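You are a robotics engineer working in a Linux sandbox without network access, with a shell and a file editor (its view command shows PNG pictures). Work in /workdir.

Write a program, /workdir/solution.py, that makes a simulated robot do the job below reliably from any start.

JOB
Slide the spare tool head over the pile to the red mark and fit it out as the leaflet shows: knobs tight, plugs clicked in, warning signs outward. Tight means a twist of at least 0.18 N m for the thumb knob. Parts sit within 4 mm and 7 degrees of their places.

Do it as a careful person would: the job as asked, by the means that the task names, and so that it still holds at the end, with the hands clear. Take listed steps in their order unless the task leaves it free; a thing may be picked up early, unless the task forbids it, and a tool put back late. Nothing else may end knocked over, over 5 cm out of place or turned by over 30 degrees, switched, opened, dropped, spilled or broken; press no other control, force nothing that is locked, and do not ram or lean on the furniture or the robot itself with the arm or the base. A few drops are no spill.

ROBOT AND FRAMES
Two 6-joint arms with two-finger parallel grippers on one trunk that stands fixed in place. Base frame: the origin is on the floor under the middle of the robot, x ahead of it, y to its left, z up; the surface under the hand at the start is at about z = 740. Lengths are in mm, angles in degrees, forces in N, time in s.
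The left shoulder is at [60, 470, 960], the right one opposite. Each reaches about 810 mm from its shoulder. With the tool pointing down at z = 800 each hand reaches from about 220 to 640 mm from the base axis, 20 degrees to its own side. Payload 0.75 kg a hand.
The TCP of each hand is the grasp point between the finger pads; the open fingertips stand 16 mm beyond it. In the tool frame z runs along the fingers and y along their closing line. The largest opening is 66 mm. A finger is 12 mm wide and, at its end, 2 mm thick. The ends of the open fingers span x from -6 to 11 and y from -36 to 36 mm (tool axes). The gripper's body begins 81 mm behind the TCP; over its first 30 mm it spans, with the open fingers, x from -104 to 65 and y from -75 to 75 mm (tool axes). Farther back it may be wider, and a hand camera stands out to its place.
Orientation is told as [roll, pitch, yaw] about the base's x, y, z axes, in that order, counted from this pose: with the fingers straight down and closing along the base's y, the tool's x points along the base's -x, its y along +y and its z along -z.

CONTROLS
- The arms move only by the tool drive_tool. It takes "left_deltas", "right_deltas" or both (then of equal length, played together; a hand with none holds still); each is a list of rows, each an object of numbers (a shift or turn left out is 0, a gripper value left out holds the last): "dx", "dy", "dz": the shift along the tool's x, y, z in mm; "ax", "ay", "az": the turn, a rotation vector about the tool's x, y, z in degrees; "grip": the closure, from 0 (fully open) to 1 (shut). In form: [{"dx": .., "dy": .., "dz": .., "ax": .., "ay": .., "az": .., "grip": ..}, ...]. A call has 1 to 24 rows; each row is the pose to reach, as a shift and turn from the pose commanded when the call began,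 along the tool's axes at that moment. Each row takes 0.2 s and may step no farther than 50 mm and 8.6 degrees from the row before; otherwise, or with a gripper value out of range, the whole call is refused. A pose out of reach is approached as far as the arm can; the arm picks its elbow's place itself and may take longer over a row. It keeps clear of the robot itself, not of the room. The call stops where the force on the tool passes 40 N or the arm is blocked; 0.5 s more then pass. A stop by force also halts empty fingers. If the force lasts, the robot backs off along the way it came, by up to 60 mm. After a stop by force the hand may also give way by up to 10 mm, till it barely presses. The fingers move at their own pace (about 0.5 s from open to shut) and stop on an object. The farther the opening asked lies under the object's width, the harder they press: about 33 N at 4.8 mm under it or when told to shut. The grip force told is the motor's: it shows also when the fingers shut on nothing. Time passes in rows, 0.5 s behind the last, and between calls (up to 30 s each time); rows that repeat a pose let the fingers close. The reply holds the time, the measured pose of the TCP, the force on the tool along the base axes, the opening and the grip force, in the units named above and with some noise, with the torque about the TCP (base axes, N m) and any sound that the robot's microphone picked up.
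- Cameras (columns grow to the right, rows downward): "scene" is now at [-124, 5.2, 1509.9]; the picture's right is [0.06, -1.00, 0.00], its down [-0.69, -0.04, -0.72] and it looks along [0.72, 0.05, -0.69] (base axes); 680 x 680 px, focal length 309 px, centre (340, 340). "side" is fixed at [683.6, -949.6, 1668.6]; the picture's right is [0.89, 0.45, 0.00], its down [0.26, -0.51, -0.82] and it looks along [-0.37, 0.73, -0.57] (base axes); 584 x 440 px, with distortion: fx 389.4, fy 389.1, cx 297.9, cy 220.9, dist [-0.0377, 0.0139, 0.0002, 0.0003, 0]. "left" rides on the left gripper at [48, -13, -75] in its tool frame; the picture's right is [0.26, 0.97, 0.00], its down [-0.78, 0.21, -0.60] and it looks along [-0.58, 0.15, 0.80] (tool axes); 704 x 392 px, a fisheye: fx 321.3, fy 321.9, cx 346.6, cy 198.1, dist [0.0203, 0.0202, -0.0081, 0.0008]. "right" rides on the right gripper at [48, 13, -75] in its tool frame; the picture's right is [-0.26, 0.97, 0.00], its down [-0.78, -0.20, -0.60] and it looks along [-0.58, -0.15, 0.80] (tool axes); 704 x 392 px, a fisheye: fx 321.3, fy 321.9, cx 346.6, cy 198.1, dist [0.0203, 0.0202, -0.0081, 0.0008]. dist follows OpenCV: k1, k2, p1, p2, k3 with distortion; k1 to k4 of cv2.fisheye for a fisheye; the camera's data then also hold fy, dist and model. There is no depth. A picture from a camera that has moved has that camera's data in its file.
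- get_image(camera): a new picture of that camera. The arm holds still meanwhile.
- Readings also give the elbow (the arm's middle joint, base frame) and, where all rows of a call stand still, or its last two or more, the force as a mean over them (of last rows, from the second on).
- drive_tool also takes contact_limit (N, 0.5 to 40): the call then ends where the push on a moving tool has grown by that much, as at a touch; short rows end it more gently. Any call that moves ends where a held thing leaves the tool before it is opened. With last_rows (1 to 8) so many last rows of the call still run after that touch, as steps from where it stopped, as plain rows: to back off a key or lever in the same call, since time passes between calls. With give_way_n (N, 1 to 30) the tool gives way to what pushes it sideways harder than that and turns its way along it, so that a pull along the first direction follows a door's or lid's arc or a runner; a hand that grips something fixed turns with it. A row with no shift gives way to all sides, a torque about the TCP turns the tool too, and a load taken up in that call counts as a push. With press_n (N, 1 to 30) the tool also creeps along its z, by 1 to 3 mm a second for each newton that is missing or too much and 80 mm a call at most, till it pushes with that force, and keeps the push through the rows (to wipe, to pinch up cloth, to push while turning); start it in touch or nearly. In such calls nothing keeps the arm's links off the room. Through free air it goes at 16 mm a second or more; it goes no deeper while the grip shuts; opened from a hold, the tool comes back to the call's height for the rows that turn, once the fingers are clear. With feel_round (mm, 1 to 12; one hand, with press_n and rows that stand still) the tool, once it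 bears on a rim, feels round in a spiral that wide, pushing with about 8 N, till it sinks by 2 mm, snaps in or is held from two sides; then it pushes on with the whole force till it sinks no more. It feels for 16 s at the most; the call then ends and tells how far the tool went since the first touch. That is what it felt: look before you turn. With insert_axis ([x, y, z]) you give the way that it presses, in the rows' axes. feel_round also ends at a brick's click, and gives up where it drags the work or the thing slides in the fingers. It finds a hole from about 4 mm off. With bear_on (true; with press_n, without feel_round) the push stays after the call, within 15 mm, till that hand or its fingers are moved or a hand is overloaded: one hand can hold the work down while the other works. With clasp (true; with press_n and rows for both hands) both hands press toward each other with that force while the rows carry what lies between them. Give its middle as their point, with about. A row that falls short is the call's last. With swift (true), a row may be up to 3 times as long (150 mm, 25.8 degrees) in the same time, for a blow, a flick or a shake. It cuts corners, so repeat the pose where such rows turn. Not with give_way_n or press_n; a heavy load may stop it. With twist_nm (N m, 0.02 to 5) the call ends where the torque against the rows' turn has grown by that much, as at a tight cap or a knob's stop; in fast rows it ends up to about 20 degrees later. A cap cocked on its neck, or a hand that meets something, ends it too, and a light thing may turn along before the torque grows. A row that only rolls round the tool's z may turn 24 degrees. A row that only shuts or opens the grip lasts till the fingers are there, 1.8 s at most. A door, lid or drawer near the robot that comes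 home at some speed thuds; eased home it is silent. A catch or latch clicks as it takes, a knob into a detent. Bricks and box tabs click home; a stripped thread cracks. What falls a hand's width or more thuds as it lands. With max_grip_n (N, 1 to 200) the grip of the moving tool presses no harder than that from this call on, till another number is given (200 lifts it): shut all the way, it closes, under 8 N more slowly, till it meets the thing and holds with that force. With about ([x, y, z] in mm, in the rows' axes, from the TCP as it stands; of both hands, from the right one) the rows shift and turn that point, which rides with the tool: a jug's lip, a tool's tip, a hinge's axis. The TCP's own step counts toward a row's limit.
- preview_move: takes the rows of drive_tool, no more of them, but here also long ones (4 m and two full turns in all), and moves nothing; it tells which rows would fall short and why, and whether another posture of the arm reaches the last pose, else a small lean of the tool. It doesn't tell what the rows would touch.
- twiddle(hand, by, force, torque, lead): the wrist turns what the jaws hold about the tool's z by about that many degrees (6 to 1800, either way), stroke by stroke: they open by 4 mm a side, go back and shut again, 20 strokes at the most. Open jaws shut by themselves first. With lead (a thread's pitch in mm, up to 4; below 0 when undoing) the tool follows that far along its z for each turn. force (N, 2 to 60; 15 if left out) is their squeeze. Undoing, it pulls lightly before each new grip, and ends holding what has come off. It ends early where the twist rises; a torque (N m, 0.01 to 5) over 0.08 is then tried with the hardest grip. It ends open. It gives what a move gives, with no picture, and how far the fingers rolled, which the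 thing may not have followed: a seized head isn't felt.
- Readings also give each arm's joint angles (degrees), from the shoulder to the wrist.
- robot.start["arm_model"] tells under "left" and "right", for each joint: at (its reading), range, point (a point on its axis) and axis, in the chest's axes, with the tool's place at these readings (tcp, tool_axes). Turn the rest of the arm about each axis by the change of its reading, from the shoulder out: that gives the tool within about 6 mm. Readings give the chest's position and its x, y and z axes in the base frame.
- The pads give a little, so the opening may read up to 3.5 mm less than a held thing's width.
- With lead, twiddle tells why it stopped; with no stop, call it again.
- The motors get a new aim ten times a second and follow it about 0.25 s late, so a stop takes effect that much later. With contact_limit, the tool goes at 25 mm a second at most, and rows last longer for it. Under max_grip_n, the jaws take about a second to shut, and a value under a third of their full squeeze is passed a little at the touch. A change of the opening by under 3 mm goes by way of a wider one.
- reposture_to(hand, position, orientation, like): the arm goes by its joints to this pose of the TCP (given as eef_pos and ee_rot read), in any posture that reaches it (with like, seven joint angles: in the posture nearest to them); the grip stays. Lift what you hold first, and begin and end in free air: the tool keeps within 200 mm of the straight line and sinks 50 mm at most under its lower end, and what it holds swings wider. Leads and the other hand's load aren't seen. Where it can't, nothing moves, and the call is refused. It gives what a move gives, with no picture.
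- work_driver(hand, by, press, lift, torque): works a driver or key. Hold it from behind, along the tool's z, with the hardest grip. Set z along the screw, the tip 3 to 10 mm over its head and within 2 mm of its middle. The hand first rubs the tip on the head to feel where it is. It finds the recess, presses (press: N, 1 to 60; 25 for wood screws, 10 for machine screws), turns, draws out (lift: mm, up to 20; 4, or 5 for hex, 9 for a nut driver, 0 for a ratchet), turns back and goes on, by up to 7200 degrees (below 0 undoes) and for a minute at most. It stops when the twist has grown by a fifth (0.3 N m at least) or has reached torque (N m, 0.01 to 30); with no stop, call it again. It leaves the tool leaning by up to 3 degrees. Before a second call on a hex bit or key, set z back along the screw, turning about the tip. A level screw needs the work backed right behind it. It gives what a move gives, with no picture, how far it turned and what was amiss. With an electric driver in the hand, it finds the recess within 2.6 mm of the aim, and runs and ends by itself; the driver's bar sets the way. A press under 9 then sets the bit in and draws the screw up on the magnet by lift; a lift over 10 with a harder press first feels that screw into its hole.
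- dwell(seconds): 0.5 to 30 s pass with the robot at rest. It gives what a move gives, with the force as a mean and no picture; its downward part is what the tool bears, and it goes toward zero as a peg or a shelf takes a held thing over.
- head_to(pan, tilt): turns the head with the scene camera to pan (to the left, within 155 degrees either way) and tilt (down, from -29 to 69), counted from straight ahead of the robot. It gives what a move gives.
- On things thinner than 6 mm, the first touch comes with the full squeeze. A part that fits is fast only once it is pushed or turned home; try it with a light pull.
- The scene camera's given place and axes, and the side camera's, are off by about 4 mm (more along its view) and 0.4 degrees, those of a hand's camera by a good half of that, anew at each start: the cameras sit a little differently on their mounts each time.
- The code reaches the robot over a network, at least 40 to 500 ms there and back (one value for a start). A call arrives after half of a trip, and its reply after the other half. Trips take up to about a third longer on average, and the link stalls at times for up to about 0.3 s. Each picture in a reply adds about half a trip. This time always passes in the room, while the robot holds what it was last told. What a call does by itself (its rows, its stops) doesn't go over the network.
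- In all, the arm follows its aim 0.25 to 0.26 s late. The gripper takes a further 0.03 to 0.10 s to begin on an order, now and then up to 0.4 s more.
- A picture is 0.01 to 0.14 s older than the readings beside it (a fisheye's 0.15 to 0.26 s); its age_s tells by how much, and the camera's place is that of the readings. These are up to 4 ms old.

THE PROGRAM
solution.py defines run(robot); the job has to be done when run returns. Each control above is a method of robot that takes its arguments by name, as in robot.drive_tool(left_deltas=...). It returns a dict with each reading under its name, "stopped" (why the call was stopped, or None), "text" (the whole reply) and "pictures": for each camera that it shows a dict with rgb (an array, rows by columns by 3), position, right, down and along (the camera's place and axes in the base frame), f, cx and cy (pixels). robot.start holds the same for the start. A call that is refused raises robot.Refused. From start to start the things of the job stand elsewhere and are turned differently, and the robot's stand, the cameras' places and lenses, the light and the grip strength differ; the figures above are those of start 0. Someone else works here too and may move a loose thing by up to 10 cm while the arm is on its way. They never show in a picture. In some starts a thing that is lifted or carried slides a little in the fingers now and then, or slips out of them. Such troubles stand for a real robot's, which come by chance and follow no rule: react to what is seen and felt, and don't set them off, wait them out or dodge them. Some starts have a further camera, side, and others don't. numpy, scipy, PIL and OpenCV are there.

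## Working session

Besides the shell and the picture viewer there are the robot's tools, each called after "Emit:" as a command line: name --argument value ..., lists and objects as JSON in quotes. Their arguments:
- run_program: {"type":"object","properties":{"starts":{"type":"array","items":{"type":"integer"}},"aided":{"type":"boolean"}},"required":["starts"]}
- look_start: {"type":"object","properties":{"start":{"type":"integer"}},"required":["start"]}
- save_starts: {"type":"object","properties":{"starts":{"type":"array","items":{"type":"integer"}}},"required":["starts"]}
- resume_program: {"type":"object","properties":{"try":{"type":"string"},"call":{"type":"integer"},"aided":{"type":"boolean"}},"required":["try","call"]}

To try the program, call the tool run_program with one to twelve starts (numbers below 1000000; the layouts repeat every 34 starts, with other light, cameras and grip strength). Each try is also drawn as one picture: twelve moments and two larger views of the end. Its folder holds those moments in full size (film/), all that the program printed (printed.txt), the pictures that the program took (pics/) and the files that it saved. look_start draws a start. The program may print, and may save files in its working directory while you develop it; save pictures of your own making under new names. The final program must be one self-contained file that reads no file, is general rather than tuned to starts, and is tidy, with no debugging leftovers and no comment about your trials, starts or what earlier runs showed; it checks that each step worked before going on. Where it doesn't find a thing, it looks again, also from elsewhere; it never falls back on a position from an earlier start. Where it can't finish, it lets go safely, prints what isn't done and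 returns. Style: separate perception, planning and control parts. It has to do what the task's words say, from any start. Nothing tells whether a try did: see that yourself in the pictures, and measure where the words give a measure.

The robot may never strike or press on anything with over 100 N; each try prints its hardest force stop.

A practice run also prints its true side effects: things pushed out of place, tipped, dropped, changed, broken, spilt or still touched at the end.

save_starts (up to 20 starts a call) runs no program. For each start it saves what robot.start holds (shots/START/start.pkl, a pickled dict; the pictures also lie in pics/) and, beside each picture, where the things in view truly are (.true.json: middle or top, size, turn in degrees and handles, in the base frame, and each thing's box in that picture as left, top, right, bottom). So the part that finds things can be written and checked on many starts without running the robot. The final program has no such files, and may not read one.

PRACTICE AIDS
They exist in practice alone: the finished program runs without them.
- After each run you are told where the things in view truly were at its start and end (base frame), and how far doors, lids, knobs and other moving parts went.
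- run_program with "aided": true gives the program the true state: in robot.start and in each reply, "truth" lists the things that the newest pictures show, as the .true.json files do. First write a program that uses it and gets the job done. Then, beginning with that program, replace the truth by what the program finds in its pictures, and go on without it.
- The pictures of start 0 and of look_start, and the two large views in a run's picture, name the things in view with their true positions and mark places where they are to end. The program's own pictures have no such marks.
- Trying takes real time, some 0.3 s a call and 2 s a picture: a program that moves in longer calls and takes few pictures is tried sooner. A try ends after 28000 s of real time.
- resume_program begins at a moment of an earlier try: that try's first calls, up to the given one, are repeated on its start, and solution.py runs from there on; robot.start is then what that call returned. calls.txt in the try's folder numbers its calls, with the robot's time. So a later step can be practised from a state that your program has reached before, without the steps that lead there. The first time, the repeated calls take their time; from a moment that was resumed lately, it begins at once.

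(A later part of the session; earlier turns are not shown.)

```bash
cd /workdir && cat src/00_head.py src/10_geometry.py src/20_models.py src/22_fixture.py src/24_parts.py
```

```text
"""Slide the spare tool head to the red mark and fit it out as its leaflet shows.

Lengths are in mm and angles in degrees. Poses are 4 x 4 matrices. The file has
five parts: geometry, models, perception, planning and control; run() is last.
"""
import copy
import itertools

import cv2
import numpy as np
from scipy.spatial import ConvexHull
from scipy.spatial.transform import Rotation


# =============================================================================
# Geometry
# =============================================================================

UP = np.array([0.0, 0.0, 1.0])


def vec(*values):
    return np.array(values, float)


def unit(v):
    return v / (np.linalg.norm(v, axis=-1, keepdims=True) + 1e-12)


def norm(v):
    return float(np.linalg.norm(v))


def wrap(angle, period=360.0):
    return (angle + period / 2) % period - period / 2


def turn(rotvec):
    """Rotation matrix of a rotation vector."""
    return cv2.Rodrigues(np.radians(np.asarray(rotvec, float)))[0]


def turn_vector(matrix):
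    return Rotation.from_matrix(matrix[:3, :3]).as_rotvec(degrees=True)


def rot_y(angle):
    return turn([0, angle, 0])


def rot_z(angle):
    return turn([0, 0, angle])


def pose(position=(0, 0, 0), rotation=None):
    matrix = np.eye(4)
    matrix[:3, 3] = position
    if rotation is not None:
        matrix[:3, :3] = rotation
    return matrix


def inverse(matrix):
    return pose(-matrix[:3, :3].T @ matrix[:3, 3], matrix[:3, :3].T)


def apply(matrix, points):
    return np.asarray(points, float) @ matrix[:3, :3].T + matrix[:3, 3]


def shifted(matrix, offset):
    return pose(offset) @ matrix


def nudged(matrix, twist, pivot):
    """The pose turned about a pivot by twist[3:], then shifted by twist[:3]."""
    rotation = turn(twist[3:])
    return pose(twist[:3] + pivot - rotation @ pivot, rotation) @ matrix


def twist_between(start, end):
    """Shift and turn, along the outer axes, that take one pose to another."""
    return np.r_[end[:3, 3] - start[:3, 3], turn_vector(end[:3, :3] @ start[:3, :3].T)]


def blend(start, end, share):
    return nudged(start, share * twist_between(start, end), start[:3, 3])


def heading(v):
    return float(np.degrees(np.arctan2(v[1], v[0])))


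def angle_between(a, b):
    return float(np.degrees(np.arccos(np.clip(unit(a) @ unit(b), -1, 1))))


def aligning(a, b):
    """The least rotation that takes direction a to direction b."""
    axis = np.cross(a, b)
    if norm(axis) < 1e-9:
        axis = np.cross(a, [0.6, 0.8, 0.0])
    return turn(unit(axis) * angle_between(a, b))


class Body:
    """A rigid thing: convex solids that hide and block, and the edges it shows.

    Every solid and edge carries the name of a colour of PALETTE.
    """

    def __init__(self, step):
        self.step = step            # spacing of the edge samples
        self.hulls = []             # (plane normals, plane offsets)
        self.drums = []             # upright cylinders: x, y, radius, z0, z1
        self.flanks = []            # cone flanks: x, y, r0, z0, r1, z1
        self.hull_corners, self.hull_colours, self.drum_colours = [], [], []
        self.points, self.tangents = np.zeros((0, 3)), np.zeros((0, 3))
        self.faces = np.zeros((0, 2, 3))    # the normals beside an edge that shows only in outline
        self.corners = np.zeros((0, 3))

    def _add_edge(self, points, tangents, faces=0.0):
        self.points = np.vstack([self.points, points])
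        self.tangents = np.vstack([self.tangents, tangents])
        self.faces = np.vstack([self.faces, faces + np.zeros((len(points), 2, 3))])

    def _include(self, corners):
        self.corners = np.vstack([self.corners, corners])
        self.half = np.ptp(self.corners, axis=0) / 2
        self.middle, self.radius = self.corners.min(0) + self.half, norm(self.half)

    def lines(self, corners, closed=False):
        corners = np.array(corners, float)
        ends = np.roll(corners, -1, 0) if closed else corners[1:]
        for a, b in zip(corners, ends):
            count = max(1, round(norm(b - a) / self.step))
            share = (np.arange(count)[:, None] + 0.5) / count
            self._add_edge(a + share * (b - a), np.tile(unit(b - a), (count, 1)))
        return self

    def rectangle(self, xs, ys, z):
        return self.lines([(xs[i], ys[j], z) for i, j in ((0, 0), (1, 0), (1, 1), (0, 1))], True)

    def circle(self, x, y, z, radius, slopes=np.zeros((2, 2))):
        """A level circle. With the (outward, upward) normals beside it, it shows only in outline."""
        count = max(14, round(2 * np.pi * radius / min(self.step, 3.0)))
        a = np.arange(count) * 2 * np.pi / count
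        out = np.c_[np.cos(a), np.sin(a), 0 * a]
        self._add_edge((x, y, z) + radius * out, np.cross(UP, out),
                       out[:, None] * slopes[:, :1] + UP * slopes[:, 1:])
        return self

    def hull(self, corners, colour):
        planes = np.unique(ConvexHull(corners).equations.round(6), axis=0)
        self.hulls.append((planes[:, :3], -planes[:, 3]))
        self.hull_corners.append(corners)
        self.hull_colours.append(colour)
        self._include(corners)
        return self

    def box(self, xs, ys, zs, colour, edges=True):
        self.hull(np.array(list(itertools.product(xs, ys, zs)), float), colour)
        if edges:
            self.rectangle(xs, ys, zs[0]).rectangle(xs, ys, zs[1])
            for x, y in itertools.product(xs, ys):
                self.lines([(x, y, zs[0]), (x, y, zs[1])])
        return self

    def lathe(self, profile, x=0.0, y=0.0):
        """A turned solid, from points (radius, z, colour from there on) that run upward."""
        points = vec((0, profile[0][1]), *[point[:2] for point in profile], (0, profile[-1][1]))
        slopes = unit(np.diff(points, axis=0)[:, ::-1] * (1, -1))
        for i, (radius, z, colour) in enumerate(profile):
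            same = colour == profile[max(i - 1, 0)][2]
            self.circle(x, y, z, radius, slopes[i:i + 2] * same)
            self._include([(x + u * radius, y + v * radius, z) for u in (1, -1) for v in (1, -1)])
        for (r0, z0, colour), (r1, z1, _) in zip(profile, profile[1:]):
            if z1 > z0 + 0.7:
                self.flanks.append((x, y, r0, z0, r1, z1))
                slices = 1 + int(min(abs(r1 - r0) / 1.6, (z1 - z0) / 1.4))
                zs, rs = np.linspace(z0, z1, slices + 1), np.linspace(r0, r1, slices + 1)
                self.drums += [(x, y, min(rs[i:i + 2]), *zs[i:i + 2]) for i in range(slices)]
                self.drum_colours += [colour] * slices
        return self

    def strip(self, section, half):
        """The edges of a section of (x, z) points, drawn out by half to either side."""
        for side in (half, -half):
            self.lines([(x, side, z) for x, z in section], True)
        for x, z in section:
            self.lines([(x, -half, z), (x, half, z)])
        return self

    def outline(self, eye):
        """Edge samples and their tangents, with the flanks' outlines as seen from eye."""
        shown = np.einsum("pfi,pi->pf", self.faces, eye - self.points).prod(1) <= 0
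        points, tangents = [self.points[shown]], [self.tangents[shown]]
        for x, y, r0, z0, r1, z1 in self.flanks:
            count = round((z1 - z0) / self.step)
            away = vec(eye[0] - x, eye[1] - y)
            cosine = (r0 + (r1 - r0) * (eye[2] - z0) / (z1 - z0)) / (norm(away) + 1e-9)
            if count == 0 or abs(cosine) > 0.95:
                continue
            share = (np.arange(count)[:, None] + 0.5) / count
            for sign in (1, -1):
                a = np.arctan2(away[1], away[0]) + sign * np.arccos(cosine)
                low, high = (vec(x + r * np.cos(a), y + r * np.sin(a), z)
                             for r, z in ((r0, z0), (r1, z1)))
                points.append(low + share * (high - low))
                tangents.append(np.tile(unit(high - low), (count, 1)))
        return np.vstack(points), np.vstack(tangents)

    def entries(self, eye, rays, grow=0.0):
        """For each solid, the multiple of each ray at which it enters (inf: it misses)."""
        found = []
        with np.errstate(divide="ignore", invalid="ignore"):
            for normals, offsets in self.hulls:
                rate = rays @ normals.T + 1e-12
                reach = (offsets + grow - normals @ eye) / rate
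                near = np.where(rate < 0, reach, 0).max(1).clip(0)
                far = np.where(rate > 0, reach, np.inf).min(1)
                found.append(np.where(near < far, near, np.inf)[None])
            if self.drums:
                x, y, radius, z0, z1 = np.array(self.drums).T[:, :, None]
                dx, dy = eye[0] - x, eye[1] - y
                a = rays[:, 0] ** 2 + rays[:, 1] ** 2 + 1e-12
                b = dx * rays[:, 0] + dy * rays[:, 1]
                root = np.sqrt(b * b - a * (dx * dx + dy * dy - (radius + grow) ** 2))
                low, high = (z0 - grow - eye[2]) / rays[:, 2], (z1 + grow - eye[2]) / rays[:, 2]
                near = np.maximum((-b - root) / a, np.minimum(low, high)).clip(0)
                far = np.minimum((-b + root) / a, np.maximum(low, high))
                found.append(np.where(near < far, near, np.inf))
        return np.vstack(found)

    def hides(self, eye, points, grow):
        return self.entries(eye, points - eye, grow).min(0) < 1.0

    def skin(self, spacing):
        """Points spread over the outer surface, with the solids' edges among them."""
        found = []
        for corners in self.hull_corners:
            for a, b, c in corners[ConvexHull(corners).simplices]:
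                count = int(2 * max(norm(b - a), norm(c - a), norm(c - b)) / spacing) + 1
                i, j = np.triu_indices(count + 1)
                found.append(a + np.outer(i, b - a) / count + np.outer(count - j, c - a) / count)
        for x, y, radius, z0, z1 in self.drums:
            a, z = np.meshgrid(np.linspace(0, 2 * np.pi, 24), np.linspace(z0, z1, 12))
            found.append(np.c_[x + radius * np.cos(a.ravel()), y + radius * np.sin(a.ravel()), z.ravel()])
        points = np.vstack(found)
        points = points[self.distance(points) > -0.01]
        points = points[np.argsort(-np.linalg.norm(points - points.mean(0), axis=1))]
        return points[np.unique(np.floor(points / spacing), axis=0, return_index=True)[1]]

    def distance(self, points):
        """Distance from each point to the nearest solid (negative inside)."""
        least = np.full(len(points), np.inf)
        for normals, offsets in self.hulls:
            over = points @ normals.T - offsets
            if len(offsets) == 6:
                gap = np.linalg.norm(over.clip(0), axis=1) + over.max(1).clip(None, 0)
            else:
                gap = over.max(1)
            least = np.minimum(least, gap)
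        for x, y, radius, z0, z1 in self.drums:
            out = np.hypot(points[:, 0] - x, points[:, 1] - y) - radius
            off = np.maximum(z0 - points[:, 2], points[:, 2] - z1)
            gap = np.hypot(out.clip(0), off.clip(0)) + np.maximum(out, off).clip(None, 0)
            least = np.minimum(least, gap)
        return least



# =============================================================================
# Models: the hand, the fixture and the parts
# =============================================================================

OPENING = 66.0
PINCH = vec(2.5, 0, 6)          # the middle of the pads, in the tool's frame


def make_finger():
    """The finger on the tool's +y side, at an opening of 0."""
    finger = Body(3.0)
    finger.hull(vec((7.7, 0.3, 15.6), (-2, 0.2, 15.2), (7.5, 1.2, 15.6), (-2, 1.2, 15.2),
                    (19, 5.8, -40), (19.2, 24.3, -40), (-27, 7, -52), (-23, 25, -42),
                    (19, 8, -60), (19, 26, -60), (-22, 8, -60), (-22, 26, -60)), "dark")
    finger.hull(vec(*[(x, y, z) for x, z in ((18, -39), (25, -45), (27.3, -51), (25, -57), (18, -61))
                      for y in (1.7 - 0.103 * z, 26.2)]), "dark")
    finger.box((-21, 19), (8, 26.2), (-82, -60), "dark", edges=False)
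    finger.lines([(19, 5.8, -39.7), (7.7, 0.3, 15.6), (-2, 0.2, 15.0), (-25.5, 6.7, -48.5)])
    finger.lines([(7.5, 1.1, 15.8), (19.2, 24.3, -40)])
    return finger


def make_palm():
    """The left gripper's body with its two cameras; the right one is its mirror image."""
    palm = Body(10.0)
    palm.hull(vec(*[(x, side * y, z) for x, y in ((21, 75), (-27, 75), (-37, 20))
                    for side in (1, -1) for z in (-101, -80)]), "dark")
    palm.hull(vec(*[(x, y, z) for x, z in ((20, -100), (42, -79), (55, -69), (65, -83), (52, -94))
                    for y in (-25, -4)]), "dark")
    palm.hull(vec(*[(x, y, z) for x, z in ((-30, -112), (-64, -117), (-103, -101), (-112, -123),
                                           (-70, -143), (-30, -130)) for y in (-22, 22)]), "dark")
    palm.box((-32, 20), (-22, 22), (-150, -101), "dark").box((-26, 26), (-27, 27), (-215, -150), "dark")
    return palm


FINGER = make_finger()
FINGER_SKIN = FINGER.skin(6.0)
PALM_SKINS = {"left": make_palm().skin(11.0)}
PALM_SKINS["right"] = PALM_SKINS["left"] * (1, -1, 1)


def fingers_at(tool, width):
    """Both fingers as (body, pose); the second one is the mirror image of the first."""
    return [(FINGER, tool @ pose((0, side * width / 2, 0), np.diag([1, side, 1]))) for side in (1, -1)]


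def finger_skins(width):
    return np.vstack([apply(where, FINGER_SKIN) for _, where in fingers_at(np.eye(4), width)])


# The fixture, about the table point under the head. The frame and the racks are
# given about the head's first place, with x ahead and y to the left.
TRAVEL = 40.0                   # of the head, toward -y, from its first place to the mark
PLATE_TOP, CARRIAGE_TOP, STUD_TOP = 99.7, 111.5, 115.5
HANDLE = vec(46.3, 30, 138)


def make_head():
    head = Body(4.0)
    head.box((-70.1, 16.5), (-140.3, 140.3), (86.5, PLATE_TOP), "plate")
    head.box((15.8, 78.8), (-55.2, 55.2), (86.5, CARRIAGE_TOP), "plate", edges=False)
    head.rectangle((15.8, 78.8), (-55.2, 55.2), CARRIAGE_TOP)
    head.circle(46, -30, CARRIAGE_TOP, 3.3)
    head.lathe([(6, CARRIAGE_TOP, "steel"), (6, 123, "steel"), (10.5, 123, "red"), (12, 124.5, "red"),
                (12, 148.5, "red"), (9.5, 151.5, "red")], *HANDLE[:2])
    for side in (1, -1):
        for x, y, radius in ((-8, 74, 12.9), (-10, 24, 9.8), (-57.9, 22, 3.4)):
            head.circle(x, side * y, PLATE_TOP, radius)
        head.rectangle((-20.1, -11.7), (side * 112.8, side * 133.3), PLATE_TOP)
        head.lathe([(2.6, PLATE_TOP, "steel"), (2.6, STUD_TOP, "steel")], -58.2, side * 86)
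        head.box((-42.9, -29.1), (side * 38.5, side * 50.5), (PLATE_TOP, 113), "dark")
    return head


def make_frame():
    frame, middle = Body(9.0), -TRAVEL / 2

    def across(half):
        return middle - half, middle + half

    frame.box((-89.6, 96.6), across(203.8), (0, 9.3), "grey")
    frame.box((-65.1, 50), across(170.5), (9.3, 45.2), "paper")
    frame.box((78, 101), across(199), (107, 112.2), "paper")
    for side in (1, -1):
        frame.box((19.6, 97.5), (middle + side * 182.2, middle + side * 197.8), (9.3, 106.1), "grey")
    for x in (31, 62):
        frame.box((x - 5, x + 5), across(182), (91, 101), "steel", edges=False)
    return frame


def make_racks():
    racks = Body(9.0)
    racks.box((-19.8, 100.6), (-440.6, -270.3), (0, 14.8), "wood")
    racks.box((-130.3, 90.5), (230.2, 401), (0, 26.5), "wood")
    return racks


HEAD, FRAME, RACKS = make_head(), make_frame(), make_racks()

# Room that the hand keeps out of: about the leaflet, and (in the base frame) the robot's trunk.
LEAFLET = Body(10.0).hull(vec(*[(x, y, z) for y in (-350, 170)
                                for x, z in ((150, 0), (290, 265), (430, 0))]), "paper")
TRUNK = Body(10.0).box((-200, 125), (-650, 650), (840, 925), "dark", edges=False)
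TRUNK.box((-200, 200), (-160, 160), (0, 880), "dark", edges=False)


class Kind:
    """A sort of part. Its frame has the origin at its foot and z along its upright axis."""

    def __init__(self, name, body, seats, entry, grasps, folds, short=0.0, relay=3.0, tip=0.0,
                 lead_in=0.0):
        self.name, self.body, self.skin = name, body, body.skin(5.0)
        self.seats = [pose(seat) for seat in seats]     # its places on the head
        self.entry = entry          # height over its place at which it is just clear
        self.tip = tip * UP         # the point that meets the hole or the stud
        self.lead_in = vec(-lead_in, 0, 0)      # where it comes down, before its place
        self.short = short          # height over its place at which it may be let go
        self.relay = relay          # the cost of standing it on the table on its way
        self.grasps = np.array([tool for tool, _, _ in grasps])
        self.widths, self.costs = (np.array([grasp[i] for grasp in grasps]) for i in (1, 2))
        self.symmetries = np.array([pose(rotation=rot_z(360 * i / folds)) for i in range(folds)])
        self.round = folds > 2
        self.height = body.corners[:, 2].max()
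        self.middle = body.middle


def pinches(point, width, azimuth=0, leans=range(-60, 81, 10), best=20, cost=0.0, rolls=(0,)):
    """Grasps about a point of a part, as (tool pose, width, cost)."""
    grasps = []
    for lean, roll in itertools.product(leans, rolls):
        axes = leaning(azimuth, lean) @ turn([roll, 0, 0])
        price = cost + abs(lean - best) / 40 + max(0, lean - 45) / 15 + (lean < 0) + abs(roll) / 4
        grasps.append((pose(point - axes @ PINCH, axes), width, price))
    return grasps


def pair(x, y, z):
    return [(x, -y, z), (x, y, z)]


def make_sucker(name, cup, shank, flange, grip, colours, place):
    shell, band, rubber = colours
    body = Body(2.0).lathe([
        (cup, 0, rubber), (cup, 0.6, rubber), (3.8, 7.0, "brass"), (3.8, 11.5, shell),
        (shank - 4.7, 11.5, shell), (shank, 16.6, shell), (shank, 44.5, shell), (flange, 44.5, shell),
        (flange, 48, shell), (flange - 1, 49, shell), (grip, 49, shell), (grip, 62.5, band),
        (grip, 67.2, shell), (grip, 72, shell), (grip - 1.2, 73.4, shell), (4.1, 73.6, "brass")])
    return Kind(name, body, pair(*place, PLATE_TOP - 44.5), 44.5, pinches(vec(0, 0, 62.5), 2 * grip), 36)


def make_plug(name, stem, radius, top, spot, colour, places):
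    body = Body(1.5).lathe([
        (1.8, 0, "bronze"), (3.2, 2, "bronze"), (3.2, stem, colour), (radius, stem, colour),
        (radius, top - 2, colour), (radius - 1.5, top, colour), (spot, top, "dark")])
    return Kind(name, body, [vec(*place) - stem * UP for place in places], stem,
                pinches(vec(0, 0, stem + 14), 2 * radius), 36, relay=8)


def make_knob():
    body = Body(1.5).lathe([(9.6, 0, "dark"), (9.6, 4, "dark"), (7.2, 4, "dark"), (7.2, 15, "dark"),
                            (14.7, 15, "dark"), (14.7, 26.5, "dark"), (13.5, 28, "lid")])
    return Kind("thumb knob", body, pair(-58.2, 86, PLATE_TOP + 3), STUD_TOP - PLATE_TOP - 3,
                pinches(vec(0, 0, 23), 29.4, best=0), 36)


def make_separator():
    body = Body(2.5)
    for xs, zs in (((-16, 11.7), (65.5, 68.4)), ((-16, -13), (6, 65.5)), ((-46.3, -13), (3, 6))):
        body.box(xs, (-12, 12), zs, "yellow", edges=False)
    body.strip([(11.7, 65.5), (11.7, 68.4), (-16, 68.4), (-16, 6), (-46.3, 6), (-46.3, 3), (-13, 3),
                (-13, 65.5)], 12).circle(0, 0, 68.4, 3.7)
    body.box((-45, -10.5), (-13, 13), (0, 3), "dark").lathe([(9.2, 8.4, "dark"), (9.2, 16, "dark")], -34, 0)
    body.lines([(-16.1, y, z) for y, z in ((2.5, 21.6), (2.5, 55.5), (-2.5, 55.5), (-2.5, 21.6))], True)
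    grasps = pinches(vec(-14, 0, 71), 24, best=25) + pinches(vec(-12, 0, 72), 24, 180, best=0, cost=1)
    return Kind("sheet separator", body, pair(-58.2, 86, PLATE_TOP - 65.5), STUD_TOP - PLATE_TOP,
                grasps, 1, short=7, tip=65.5, lead_in=14)


def make_guide():
    body = Body(2.5).box((-8.6, 8.6), (-12.4, 12.4), (52.8, 73.4), "dark")
    body.box((-3.4, 3.4), (-9.5, 9.5), (0, 52.8), "dark")
    grasps = (pinches(vec(0, 0, 66), 26, rolls=(0, -5, 5))
              + pinches(vec(0, 0, 66), 18, 90, rolls=(0, -5, 5)))
    return Kind("rear guide", body, pair(-15.9, 123, PLATE_TOP - 52.8), 52.8, grasps, 2, short=4, relay=8)


def make_guard():
    body = Body(3.0).box((-2, 2), (-44.7, 44.7), (0, 47.3), "dark")
    for side in (1, -1):
        body.lines([(-2.1, side * y, z) for y, z in
                    ((5.3, 16), (32.8, 16), (32.8, 44.3), (5.3, 44.3))], True)
    grasps = [grasp for azimuth in (90, -90) for y in (0, -20, 20) for grasp in
              pinches(vec(0, y, 43), 4, azimuth, cost=abs(y) / 20, rolls=(0, -5, 5))]
    return Kind("sucker guard", body, [(-36, 0, PLATE_TOP + 2)], 11.3, grasps, 1)


SEPARATOR, KNOB, GUIDE, GUARD = make_separator(), make_knob(), make_guide(), make_guard()
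FORWARDER = make_sucker("forwarding sucker", 11.3, 12, 16.5, 11, ("pale", "green", "green"), (-8, 74))
LIFTER = make_sucker("lifting sucker", 8.5, 9, 13.5, 8, ("dark", "dark", "dark"), (-10, 24))
VALVE = make_plug("vacuum valve", 20, 11.8, 42.3, 6.9, "blue", [(46, -30, CARRIAGE_TOP)])
NOZZLE = make_plug("blower nozzle", 22.2, 7.55, 45.5, 4.5, "brass", pair(-57.9, 22, PLATE_TOP))
GRIP = Kind("red handle", Body(3).lathe([(12, -15, "red"), (12, 12, "red")]), [], 0, pinches(0 * UP, 24), 36)

# The leaflet's steps after the slide, in its order.
STEPS = [SEPARATOR, KNOB, LIFTER, FORWARDER, VALVE, NOZZLE, GUARD, GUIDE]
```

```bash
cd /workdir && cat src/15_linkage.py src/30_bench.py src/40_camera.py src/42_calibration.py src/44_parts_seen.py
```

```text
DOWNWARD = np.diag([-1.0, 1.0, -1.0])       # the tool's axes at roll, pitch and yaw 0


def leaning(azimuth, lean):
    """Tool axes with the fingers pointing down and, by lean, toward an azimuth."""
    return rot_z(azimuth) @ rot_y(-lean) @ DOWNWARD


class Linkage:
    """One arm's joints: waist, shoulder, elbow, forearm roll, wrist pitch, wrist roll."""

    UPPER, FORE, HAND = vec(60, 0, 300), 300.0, 199.7
    AXES = np.eye(3)[[2, 1, 1, 2, 1, 2]]
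    FULL_STRETCH = 605.5    # from the shoulder to the wrist
    STRETCH = 602.0         # the most that is planned for

    def __init__(self, shoulder):
        self.shoulder = np.array(shoulder, float)

    def frames(self, joints):
        """The frame of each joint, and last that of the tool."""
        links = [0 * UP, self.UPPER, 0 * UP, self.FORE * UP, 0 * UP, self.HAND * UP]
        chain = [pose(self.shoulder)]
        for axis, angle, link in zip(self.AXES, joints, links):
            chain.append(chain[-1] @ pose(rotation=turn(axis * angle)) @ pose(link))
        return chain

    def tool(self, joints):
        return self.frames(joints)[-1]

    def jacobian(self, joints):
        """Twist of the tool per degree of each joint."""
        *frames, tool = self.frames(joints)
        axes = np.array([f[:3, :3] @ axis for f, axis in zip(frames, self.AXES)])
        levers = tool[:3, 3] - np.array([f[:3, 3] for f in frames])
        return np.c_[np.radians(np.cross(axes, levers)), axes].T

    def wrist(self, tools):
        """The wrist's place as seen from the shoulder; takes stacks of poses too."""
        return tools[..., :3, 3] - self.HAND * tools[..., :3, 2] - self.shoulder

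    def stretch(self, tools):
        return np.linalg.norm(self.wrist(tools), axis=-1)

    def joints(self, tools):
        """Joint angles, elbow up, for a pose or a stack of poses."""
        x, y, z = np.moveaxis(self.wrist(tools), -1, 0)
        a, b, c = norm(self.UPPER), self.FORE, self.stretch(tools)
        crank = np.arctan2(self.UPPER[0], self.UPPER[2])
        waist = np.arctan2(y, x)
        rise = np.arccos(np.clip((a * a + c * c - b * b) / (2 * a * c), -1, 1))
        shoulder = np.arctan2(np.hypot(x, y), z) - rise - crank
        elbow = np.arccos(np.clip((c * c - a * a - b * b) / (2 * a * b), -1, 1)) + crank
        forearm = Rotation.from_euler("ZY", np.stack([waist, shoulder + elbow], -1)).as_matrix()
        m = np.swapaxes(forearm, -1, -2) @ tools[..., :3, :3]
        return np.degrees(np.stack([
            waist, shoulder, elbow, np.arctan2(m[..., 1, 2], m[..., 0, 2]),
            np.arccos(m[..., 2, 2].clip(-1, 1)), np.arctan2(m[..., 2, 1], -m[..., 2, 0])], -1))

    def strain(self, tools):
        """How awkward the poses are: 0 when easy, inf out of reach or near a joint's end."""
        _, _, elbow, roll, pitch, spin = np.abs(np.moveaxis(self.joints(tools), -1, 0))
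        loads = np.array([(self.stretch(tools) - 572) / (self.STRETCH - 572), (elbow - 135) / 17,
                          (roll - 50) / 55, (32 - pitch) / 18, (pitch - 105) / 17, (spin - 110) / 58])
        return np.where(loads.max(0) <= 1, (loads.clip(0) ** 2).sum(0) + (roll + spin) / 200, np.inf)

    def pulled_in(self, tool, spare):
        """The pose, drawn level toward the shoulder as far as the reach demands."""
        wrist = self.wrist(tool)
        room = np.sqrt((self.STRETCH - spare) ** 2 - wrist[2] ** 2)
        level = wrist * (1, 1, 0)
        return shifted(tool, -unit(level) * max(0.0, norm(level) - room))


class Part:
    """One part, with the best belief of its pose."""

    def __init__(self, kind, where):
        self.kind, self.pose = kind, where
        self.seat = None            # the number of its place, once it is fitted

    @property
    def thing(self):
        return self.kind.body, self.pose

    @property
    def middle(self):
        return apply(self.pose, self.kind.middle)

    @property
    def tilt(self):
        return angle_between(self.pose[:3, 2], UP)


class Bench:
    """What is known of the work, in the fixture's frame. A thing is a (body, pose)."""

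    def __init__(self, base):
        self.base = base            # the robot's base
        self.head = np.eye(4)
        self.parts = []

    def fixture(self):
        return [(HEAD, self.head), (FRAME, np.eye(4)), (RACKS, np.eye(4))]

    def part_things(self, *but):
        return [part.thing for part in self.parts if part not in but]

    def things(self, *but):
        return self.fixture() + self.part_things(*but)

    def seat(self, kind, number):
        return self.head @ kind.seats[number]

    def loose(self, kind):
        return [part for part in self.parts if part.kind is kind and part.seat is None]

    def free_seats(self, kind):
        taken = [part.seat for part in self.parts if part.kind is kind]
        return [number for number in range(len(kind.seats)) if number not in taken]

# =============================================================================
# Perception: pictures, and fitting a body's edges to them
# =============================================================================

class View:
    """One picture of a hand camera. Its pose is the best belief and may be refined."""

    def __init__(self, picture, width=0.0):
        self.width = width              # the hand's opening
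        self.mount = np.eye(4)          # the camera in the tool's frame
        self.rgb = np.ascontiguousarray(picture["rgb"])
        self.focal = vec(picture["f"], picture["fy"])
        self.centre = vec(picture["cx"], picture["cy"])
        self.warp = np.array(picture["dist"], float)
        u, _, vt = np.linalg.svd(np.c_[picture["right"], picture["down"], picture["along"]])
        self.read_pose = pose(picture["position"], u @ vt)
        self.pose = self.read_pose.copy()
        self.tone = np.log(cv2.GaussianBlur(self.rgb.astype(np.float32), (0, 0), 0.7) + 20)
        self.light = (self.rgb.astype(np.float32) / 255) ** 2.2
        self.size = vec(self.rgb.shape[1], self.rgb.shape[0])
        self._grain = {}

    @property
    def eye(self):
        return self.pose[:3, 3]

    @property
    def tool(self):
        return self.pose @ inverse(self.mount)

    def fingers(self):
        return fingers_at(self.tool, self.width)

    def _bend(self, angle):
        a2, k = angle * angle, self.warp
        return 1 + a2 * (k[0] + a2 * (k[1] + a2 * (k[2] + a2 * k[3])))

    def project(self, points):
        local = (points - self.eye) @ self.pose[:3, :3]
        radius = np.hypot(local[..., 0], local[..., 1]) + 1e-9
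        angle = np.minimum(np.arctan2(radius, local[..., 2]), 1.6)
        gain = angle * self._bend(angle) / radius
        return self.centre + self.focal * local[..., :2] * gain[..., None]

    def rays(self, pixels):
        flat = (np.asarray(pixels, float) - self.centre) / self.focal
        radius = np.linalg.norm(flat, axis=-1, keepdims=True) + 1e-9
        angle = radius
        for _ in range(6):
            angle = radius / self._bend(angle)
        local = np.concatenate([flat / radius * np.sin(angle), np.cos(angle)], -1)
        return local @ self.pose[:3, :3].T

    def on_level(self, pixels, z):
        rays = self.rays(pixels)
        return self.eye + rays * ((z - self.eye[2]) / np.minimum(rays[..., 2:], -1e-3))

    def shows(self, pixels, border=4):
        inside = ((pixels > border) & (pixels < self.size - 1 - border)).all(-1)
        return inside & (np.linalg.norm(pixels - self.centre, axis=-1) < 352 - border)

    def grain(self, blur):
        """Edge direction (as a doubled angle) per pixel, saturating with contrast."""
        if blur not in self._grain:
            gx = cv2.Sobel(self.tone, cv2.CV_32F, 1, 0, scale=1 / 8)
            gy = cv2.Sobel(self.tone, cv2.CV_32F, 0, 1, scale=1 / 8)
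            xx, xy, yy = (gx * gx).mean(2), (gx * gy).mean(2), (gy * gy).mean(2)
            field = np.dstack([xx - yy, 2 * xy]) / (xx + yy + 0.03 ** 2)[..., None]
            self._grain[blur] = cv2.GaussianBlur(field, (0, 0), blur) if blur else field
        return self._grain[blur]


def sample(image, pixels):
    """Bilinear samples of an image at an array of pixels of any shape."""
    flat = pixels.reshape(-1, 2).astype(np.float32)
    padded = np.zeros((-(-len(flat) // 1024) * 1024, 2), np.float32)
    padded[:len(flat)] = flat
    out = cv2.remap(image, padded.reshape(-1, 1024, 2), None, cv2.INTER_LINEAR,
                    borderMode=cv2.BORDER_REPLICATE)
    return out.reshape(len(padded), -1)[:len(flat)].reshape(pixels.shape[:-1] + (-1,))


def hidden(eye, points, things, grow):
    """Which points lie behind any of the things, a list of (body, pose)."""
    mask = np.zeros(len(points), bool)
    for body, where in things:
        back = inverse(where)
        mask |= body.hides(apply(back, eye), apply(back, points), grow)
    return mask


def visible_edges(view, things, screens=(), grow=1.0):
    """Edge samples of the things that neither they nor the screens hide from the view."""
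    points, tangents = [], []
    for body, where in things:
        p, t = body.outline(apply(inverse(where), view.eye))
        points.append(apply(where, p))
        tangents.append(t @ where[:3, :3].T)
    points, tangents = np.vstack(points), np.vstack(tangents)
    keep = view.shows(view.project(points))
    keep &= np.abs((unit(points - view.eye) * tangents).sum(1)) < 0.97
    points, tangents = points[keep], tangents[keep]
    keep = ~hidden(view.eye, points, things, -0.15) & ~hidden(view.eye, points, screens, grow)
    return points[keep], tangents[keep]


def edge_normals(view, points, tangents):
    pixels = view.project(points)
    along = unit(view.project(points + 0.2 * tangents) - pixels)
    return pixels, np.stack([-along[..., 1], along[..., 0]], -1)


def edge_agreement(view, pixels, normals, blur=0):
    """Per sample, from -1 to 1: does the picture have an edge of that direction there?"""
    field = sample(view.grain(blur), pixels)
    nx, ny = normals[..., 0], normals[..., 1]
    return (field[..., 0] * (nx * nx - ny * ny) + field[..., 1] * 2 * nx * ny) * view.shows(pixels)


def nearest_edges(view, pixels, normals, reach):
    """Offset along each normal to the likeliest edge within reach, and its weight."""
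    steps = np.arange(-np.ceil(reach) - 1.5, np.ceil(reach) + 1.6, 0.5)
    line = pixels[:, None] + steps[:, None] * normals[:, None]
    along = np.stack([normals[:, 1], -normals[:, 0]], -1)[:, None]
    rows = [sample(view.tone, line + k * along) for k in (-1, 0, 1)]
    mean = sum(rows) / 3
    across = np.sqrt(((mean[:, 2:] - mean[:, :-2]) ** 2).mean(2))
    aside = np.sqrt((((rows[2] - rows[0]) / 2)[:, 1:-1] ** 2).mean(2))
    low, mid, high = across[:, :-2], across[:, 1:-1], across[:, 2:]
    clarity = (mid ** 2 - 2 * aside[:, 1:-1] ** 2).clip(0) / (mid ** 2 + 0.035 ** 2)
    merit = clarity * mid ** 0.25 * ((mid >= low) & (mid > high))
    merit = merit * np.exp(-0.5 * (steps[2:-2] / (0.7 * reach)) ** 2)
    i, k = np.arange(len(pixels)), merit.argmax(1)
    offsets = steps[2:-2][k]
    for _ in range(2):
        offsets = offsets + edge_centres(view, pixels + offsets[:, None] * normals, normals)
    return offsets, clarity[i, k] * (merit[i, k] > 0)


def edge_centres(view, pixels, normals):
    """Offset along each normal to the middle of the step in light that lies near the pixel."""
    steps = np.arange(-2, 2.1, 0.5)
    line = pixels[:, None] + np.r_[steps - 0.25, 2.25][:, None] * normals[:, None]
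    along = np.stack([normals[:, 1], -normals[:, 0]], -1)[:, None]
    rises = np.diff(sum(sample(view.light, line + k * along) for k in (-1, 0, 1)), axis=1)
    weights = (rises * rises[:, 3:6].sum(1, keepdims=True)).sum(2).clip(0) ** 2 + 1e-15
    return weights @ steps / weights.sum(1)


class Fit:
    """Result of an edge fit: the motion found, and how well the picture bears it out."""

    def __init__(self, motion, support, count, covariance):
        self.motion, self.support, self.count = motion, support, count
        self.covariance = covariance
        self.spread = np.sqrt(np.diag(covariance).clip(0))


def fit_edges(view, points, tangents, pivot, freedom, reaches=(6, 4, 3, 2, 1.5, 1.5)):
    """Move edge samples rigidly till they lie on the picture's edges.

    freedom is a 6 x n matrix: its columns are the twists about the pivot that are
    allowed, each as large as one standard deviation of what is known beforehand.
    """
    count = freedom.shape[1]
    state, covariance, support = np.zeros(count), freedom @ freedom.T, 0.0
    if len(points) < 8:
        return Fit(np.eye(4), 0.0, len(points), covariance)
    for reach in reaches:
        motion = nudged(np.eye(4), freedom @ state, pivot)
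        moved = apply(motion, points)
        pixels, normals = edge_normals(view, moved, tangents @ motion[:3, :3].T)
        offsets, weights = nearest_edges(view, pixels, normals, reach)
        weights = weights * view.shows(pixels)
        pull = np.stack([((view.project(moved + 0.1 * axis) - pixels) * normals).sum(1) * 10
                         for axis in np.eye(3)], 1)
        lever = moved - apply(motion, pivot)
        slope = np.c_[pull, np.radians(np.cross(lever, pull))] @ freedom
        change = np.zeros(count)
        for _ in range(4):
            miss = offsets - slope @ change
            trust = weights / (1 + (miss / (0.45 * reach)) ** 2) ** 2 / max(1.0, 0.5 * reach) ** 2
            info = slope.T @ (slope * trust[:, None]) + np.eye(count)
            change = np.linalg.solve(info, slope.T @ (trust * offsets) - state)
        state += change
        support = float(np.mean(weights * (np.abs(offsets - slope @ change) < 1.0)))
        covariance = freedom @ np.linalg.solve(info, freedom.T)
    return Fit(nudged(np.eye(4), freedom @ state, pivot), support, len(points), covariance)


def best_swing(view, points, tangents, spans, step, blur):
    """Search turns about the eye that bring the edge samples onto edges; best first."""
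    pixels, normals = edge_normals(view, points, tangents)
    axes = view.pose[:3, :3].T
    flow = np.stack([view.project(apply(nudged(np.eye(4), np.r_[0, 0, 0, axis], view.eye), points))
                     - pixels for axis in axes], -1)
    grids = [np.arange(-round(s / d), round(s / d) + 1) * d
             for s, d in zip(spans, (step, step, 2 * step))]
    turns = np.stack(np.meshgrid(*grids, indexing="ij"), -1).reshape(-1, 3)
    scores = np.concatenate([
        edge_agreement(view, pixels + np.einsum("pij,tj->tpi", flow, part), normals, blur).mean(1)
        for part in np.array_split(turns, 1 + len(turns) * len(points) // 400000)])
    best = []
    for i in np.argsort(-scores)[:200]:
        if len(best) < 3 and all(norm(turns[i] - other) > 4 * step for other in best):
            best.append(turns[i])
    return [nudged(np.eye(4), np.r_[0, 0, 0, t @ axes], view.eye) for t in best]



# =============================================================================
# Perception: where the hands truly are
# =============================================================================

class Calibration:
    """Turns an arm's readings into true poses in the fixture's frame.

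    It learns six joint offsets, the pose of the arm's stand and that of the camera's
    mount from every picture in which the fixture is seen.
    """

    DOUBT = np.r_[1, 0.6, 0.6, 3, 1.5, 2.5, 40, 40, 4, 0.5, 0.5, 4, 3, 3, 4, 0.3, 0.3, 0.3]
    SCATTER = vec(0.35, 0.35, 0.35, 0.07, 0.07, 0.07)       # what the model leaves over

    def __init__(self, linkage, mount):
        self.linkage = linkage
        self.read_mount = mount             # the camera in the tool's frame, as read
        self.seen_mount = mount             # the same, as the fingers show it
        self.start_from(np.eye(4))

    def start_from(self, base):
        """Begin anew, with a guess at the robot's base in the fixture's frame."""
        self.base, self.sightings = base, []
        self.covariance = np.diag(self.DOUBT ** 2)
        self._adopt(np.zeros(18))

    def _adopt(self, errors):
        self.errors = errors
        self.stand = nudged(self.base, errors[6:12], apply(self.base, self.linkage.shoulder))
        self.mount = nudged(self.read_mount, errors[12:], self.read_mount[:3, 3])

    @property
    def shoulder(self):
        return apply(self.stand, self.linkage.shoulder)

    def camera(self, joints):
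        return self.stand @ self.linkage.tool(joints + self.errors[:6]) @ self.mount

    def tool(self, joints):
        return self.camera(joints) @ inverse(self.seen_mount)

    def flange(self, tools):
        """The poses that the linkage has to take for these true poses of the tool."""
        return inverse(self.stand) @ tools @ self.seen_mount @ inverse(self.mount)

    def unflange(self, flange):
        return self.stand @ flange @ self.mount @ inverse(self.seen_mount)

    def joints(self, tools):
        return self.linkage.joints(self.flange(tools)) - self.errors[:6]

    def jacobian(self, joints, point):
        """Twist about a point that rides with the tool, per degree of each joint."""
        true = joints + self.errors[:6]
        lever = point - apply(self.stand, self.linkage.tool(true)[:3, 3])
        shift, spin = (self.stand[:3, :3] @ half for half in np.split(self.linkage.jacobian(true), 2))
        return np.r_[shift + np.radians(np.cross(spin.T, lever)).T, spin]

    def _slope(self, joints):
        camera = self.camera(joints)
        by_stand = np.eye(6)
        by_stand[:3, 3:] = np.radians(np.cross(np.eye(3), camera[:3, 3] - self.shoulder)).T
        by_mount = np.kron(np.eye(2), (camera @ inverse(self.mount))[:3, :3])
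        return np.c_[self.jacobian(joints, camera[:3, 3]), by_stand, by_mount]

    def doubt(self, joints):
        """Covariance of the camera's pose at these readings."""
        slope = self._slope(joints)
        return slope @ self.covariance @ slope.T + np.diag(self.SCATTER ** 2)

    def learn(self, joints, camera, covariance):
        """Take in one sighting, and fit all of them anew; those that misfit count less."""
        weight = np.linalg.inv(covariance + np.diag(self.SCATTER ** 2))
        self.sightings = self.sightings[:12] + self.sightings[12:][-24:] + [(joints, camera, weight)]
        for step in range(4 if len(self.sightings) < 8 else 2):
            info = np.diag(self.DOUBT ** -2.0)
            pull = -info @ self.errors
            for joints, camera, weight in self.sightings:
                slope, miss = self._slope(joints), twist_between(self.camera(joints), camera)
                if step:
                    weight = weight / (1 + miss @ weight @ miss / 30)
                info += slope.T @ weight @ slope
                pull += slope.T @ weight @ miss
            self.covariance = np.linalg.inv(info)
            self._adopt(self.errors + self.covariance @ pull)


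def fit_camera(view, things, screens, doubt):
    """Correct the view's pose by the edges of things whose places are known."""
    slack = np.sqrt(np.diag(doubt))
    swing = norm(slack[3:]) + norm(slack[:3]) / 4
    freedom = np.linalg.cholesky(4 * doubt)
    start, tried = view.pose, []

    def edges():
        return visible_edges(view, things, list(screens) + view.fingers(), 2.0)

    points, tangents = edges()
    swings = [np.eye(4)]
    if swing > 1.0 and len(points) > 40:
        span = min(3 * swing, 9.0)
        swings = best_swing(view, points[::2], tangents[::2], (span, span, span), 0.6, 2.0)
    for first in swings:
        view.pose = inverse(first) @ start
        for reaches in ((8, 6, 4), (3, 2, 1.5, 1.5)) if swing > 1.0 else ((4, 3, 2, 1.5, 1.5),):
            fit = fit_edges(view, *edges(), view.eye, freedom, reaches)
            view.pose = inverse(fit.motion) @ view.pose
        tried.append((fit, view.pose))
    fit, found = max(tried, key=lambda pair: pair[0].support)
    good = fit.support > 0.45 and fit.count > 60
    view.pose = found if good else start
    return fit if good else None


def fit_mount(view):
    """The camera's pose in the tool's frame, by the edges of the open fingers."""
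    tool = view.tool
    for reaches in ((7, 6, 5), (4, 3, 2, 1.5, 1.5)):
        points, tangents = visible_edges(view, fingers_at(tool, view.width))
        fit = fit_edges(view, points, tangents, view.eye, np.diag([1, 1, 1, 0.2, 0.2, 0.2]), reaches)
        tool = fit.motion @ tool
    return inverse(tool) @ view.pose, fit.support


# =============================================================================
# Perception: the pose of a part that is roughly known
# =============================================================================

def fit_thing(view, thing, screens, freedom, pivot, trials=()):
    """Fit a body's pose to the view, starting also from the likeliest of some trial twists.

    Returns the pose and its fit.
    """
    body, where = thing
    starts = [where]
    points, tangents = visible_edges(view, [thing], screens)
    if len(trials) and len(points) >= 8:
        motions = np.array([nudged(np.eye(4), twist, pivot) for twist in trials])
        turns = np.swapaxes(motions[:, :3, :3], 1, 2)
        pixels, normals = edge_normals(view, points @ turns + motions[:, None, :3, 3], tangents @ turns)
        scores = edge_agreement(view, pixels, normals, 1.2).mean(1)
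        while len(starts) < 4:
            best = scores.argmax()
            starts.append(motions[best] @ where)
            scores[np.linalg.norm(pixels - pixels[best], axis=2).mean(1) < 4] = -1
    found = []
    for start in starts:
        for reaches in ((4, 3, 2), (2, 1.5, 1.5)):
            fit = fit_edges(view, *visible_edges(view, [(body, start)], screens), pivot, freedom, reaches)
            start = fit.motion @ start
        found.append((start, fit))
    return max(found, key=lambda pair: pair[1].support)


def twist_grid(*axes):
    """All sums of steps along some twists, each given as (twist of one step, steps either way)."""
    ranges = [[k * np.asarray(twist, float) for k in range(-count, count + 1)] for twist, count in axes]
    return np.array([sum(steps) for steps in itertools.product(*ranges)])


def fit_standing(view, part, screens, doubt=3.0):
    """The pose of a part that stands on something, within doubt mm of where it is believed."""
    x, y, _, _, _, yaw = np.eye(6)
    freedom = np.diag([doubt, doubt, 0.4, 0.5, 0.5, 0.01 if part.kind.round else 3.0])
    axes = [(x * doubt / 3, 5), (y * doubt / 3, 5)] + [(4 * yaw, 1)] * (not part.kind.round)
    return fit_thing(view, part.thing, screens + view.fingers(), freedom, part.middle, twist_grid(*axes))


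def fit_held(view, kind, hold, screens):
    """The pose in the tool's frame of a part between the fingers, which may have slid or swung."""
    tool = view.tool
    axes = np.kron(np.eye(2), tool[:3, :3])
    freedom = axes @ np.diag([2, 0.5, 2, 2, 5, 2])
    trials = twist_grid((1.2 * axes[:, 0], 3), (1.5 * axes[:, 2], 3), (3 * axes[:, 4], 3))
    where, fit = fit_thing(view, (kind.body, tool @ hold), screens + view.fingers(), freedom,
                           apply(tool, PINCH), trials)
    return inverse(tool) @ where, fit
```

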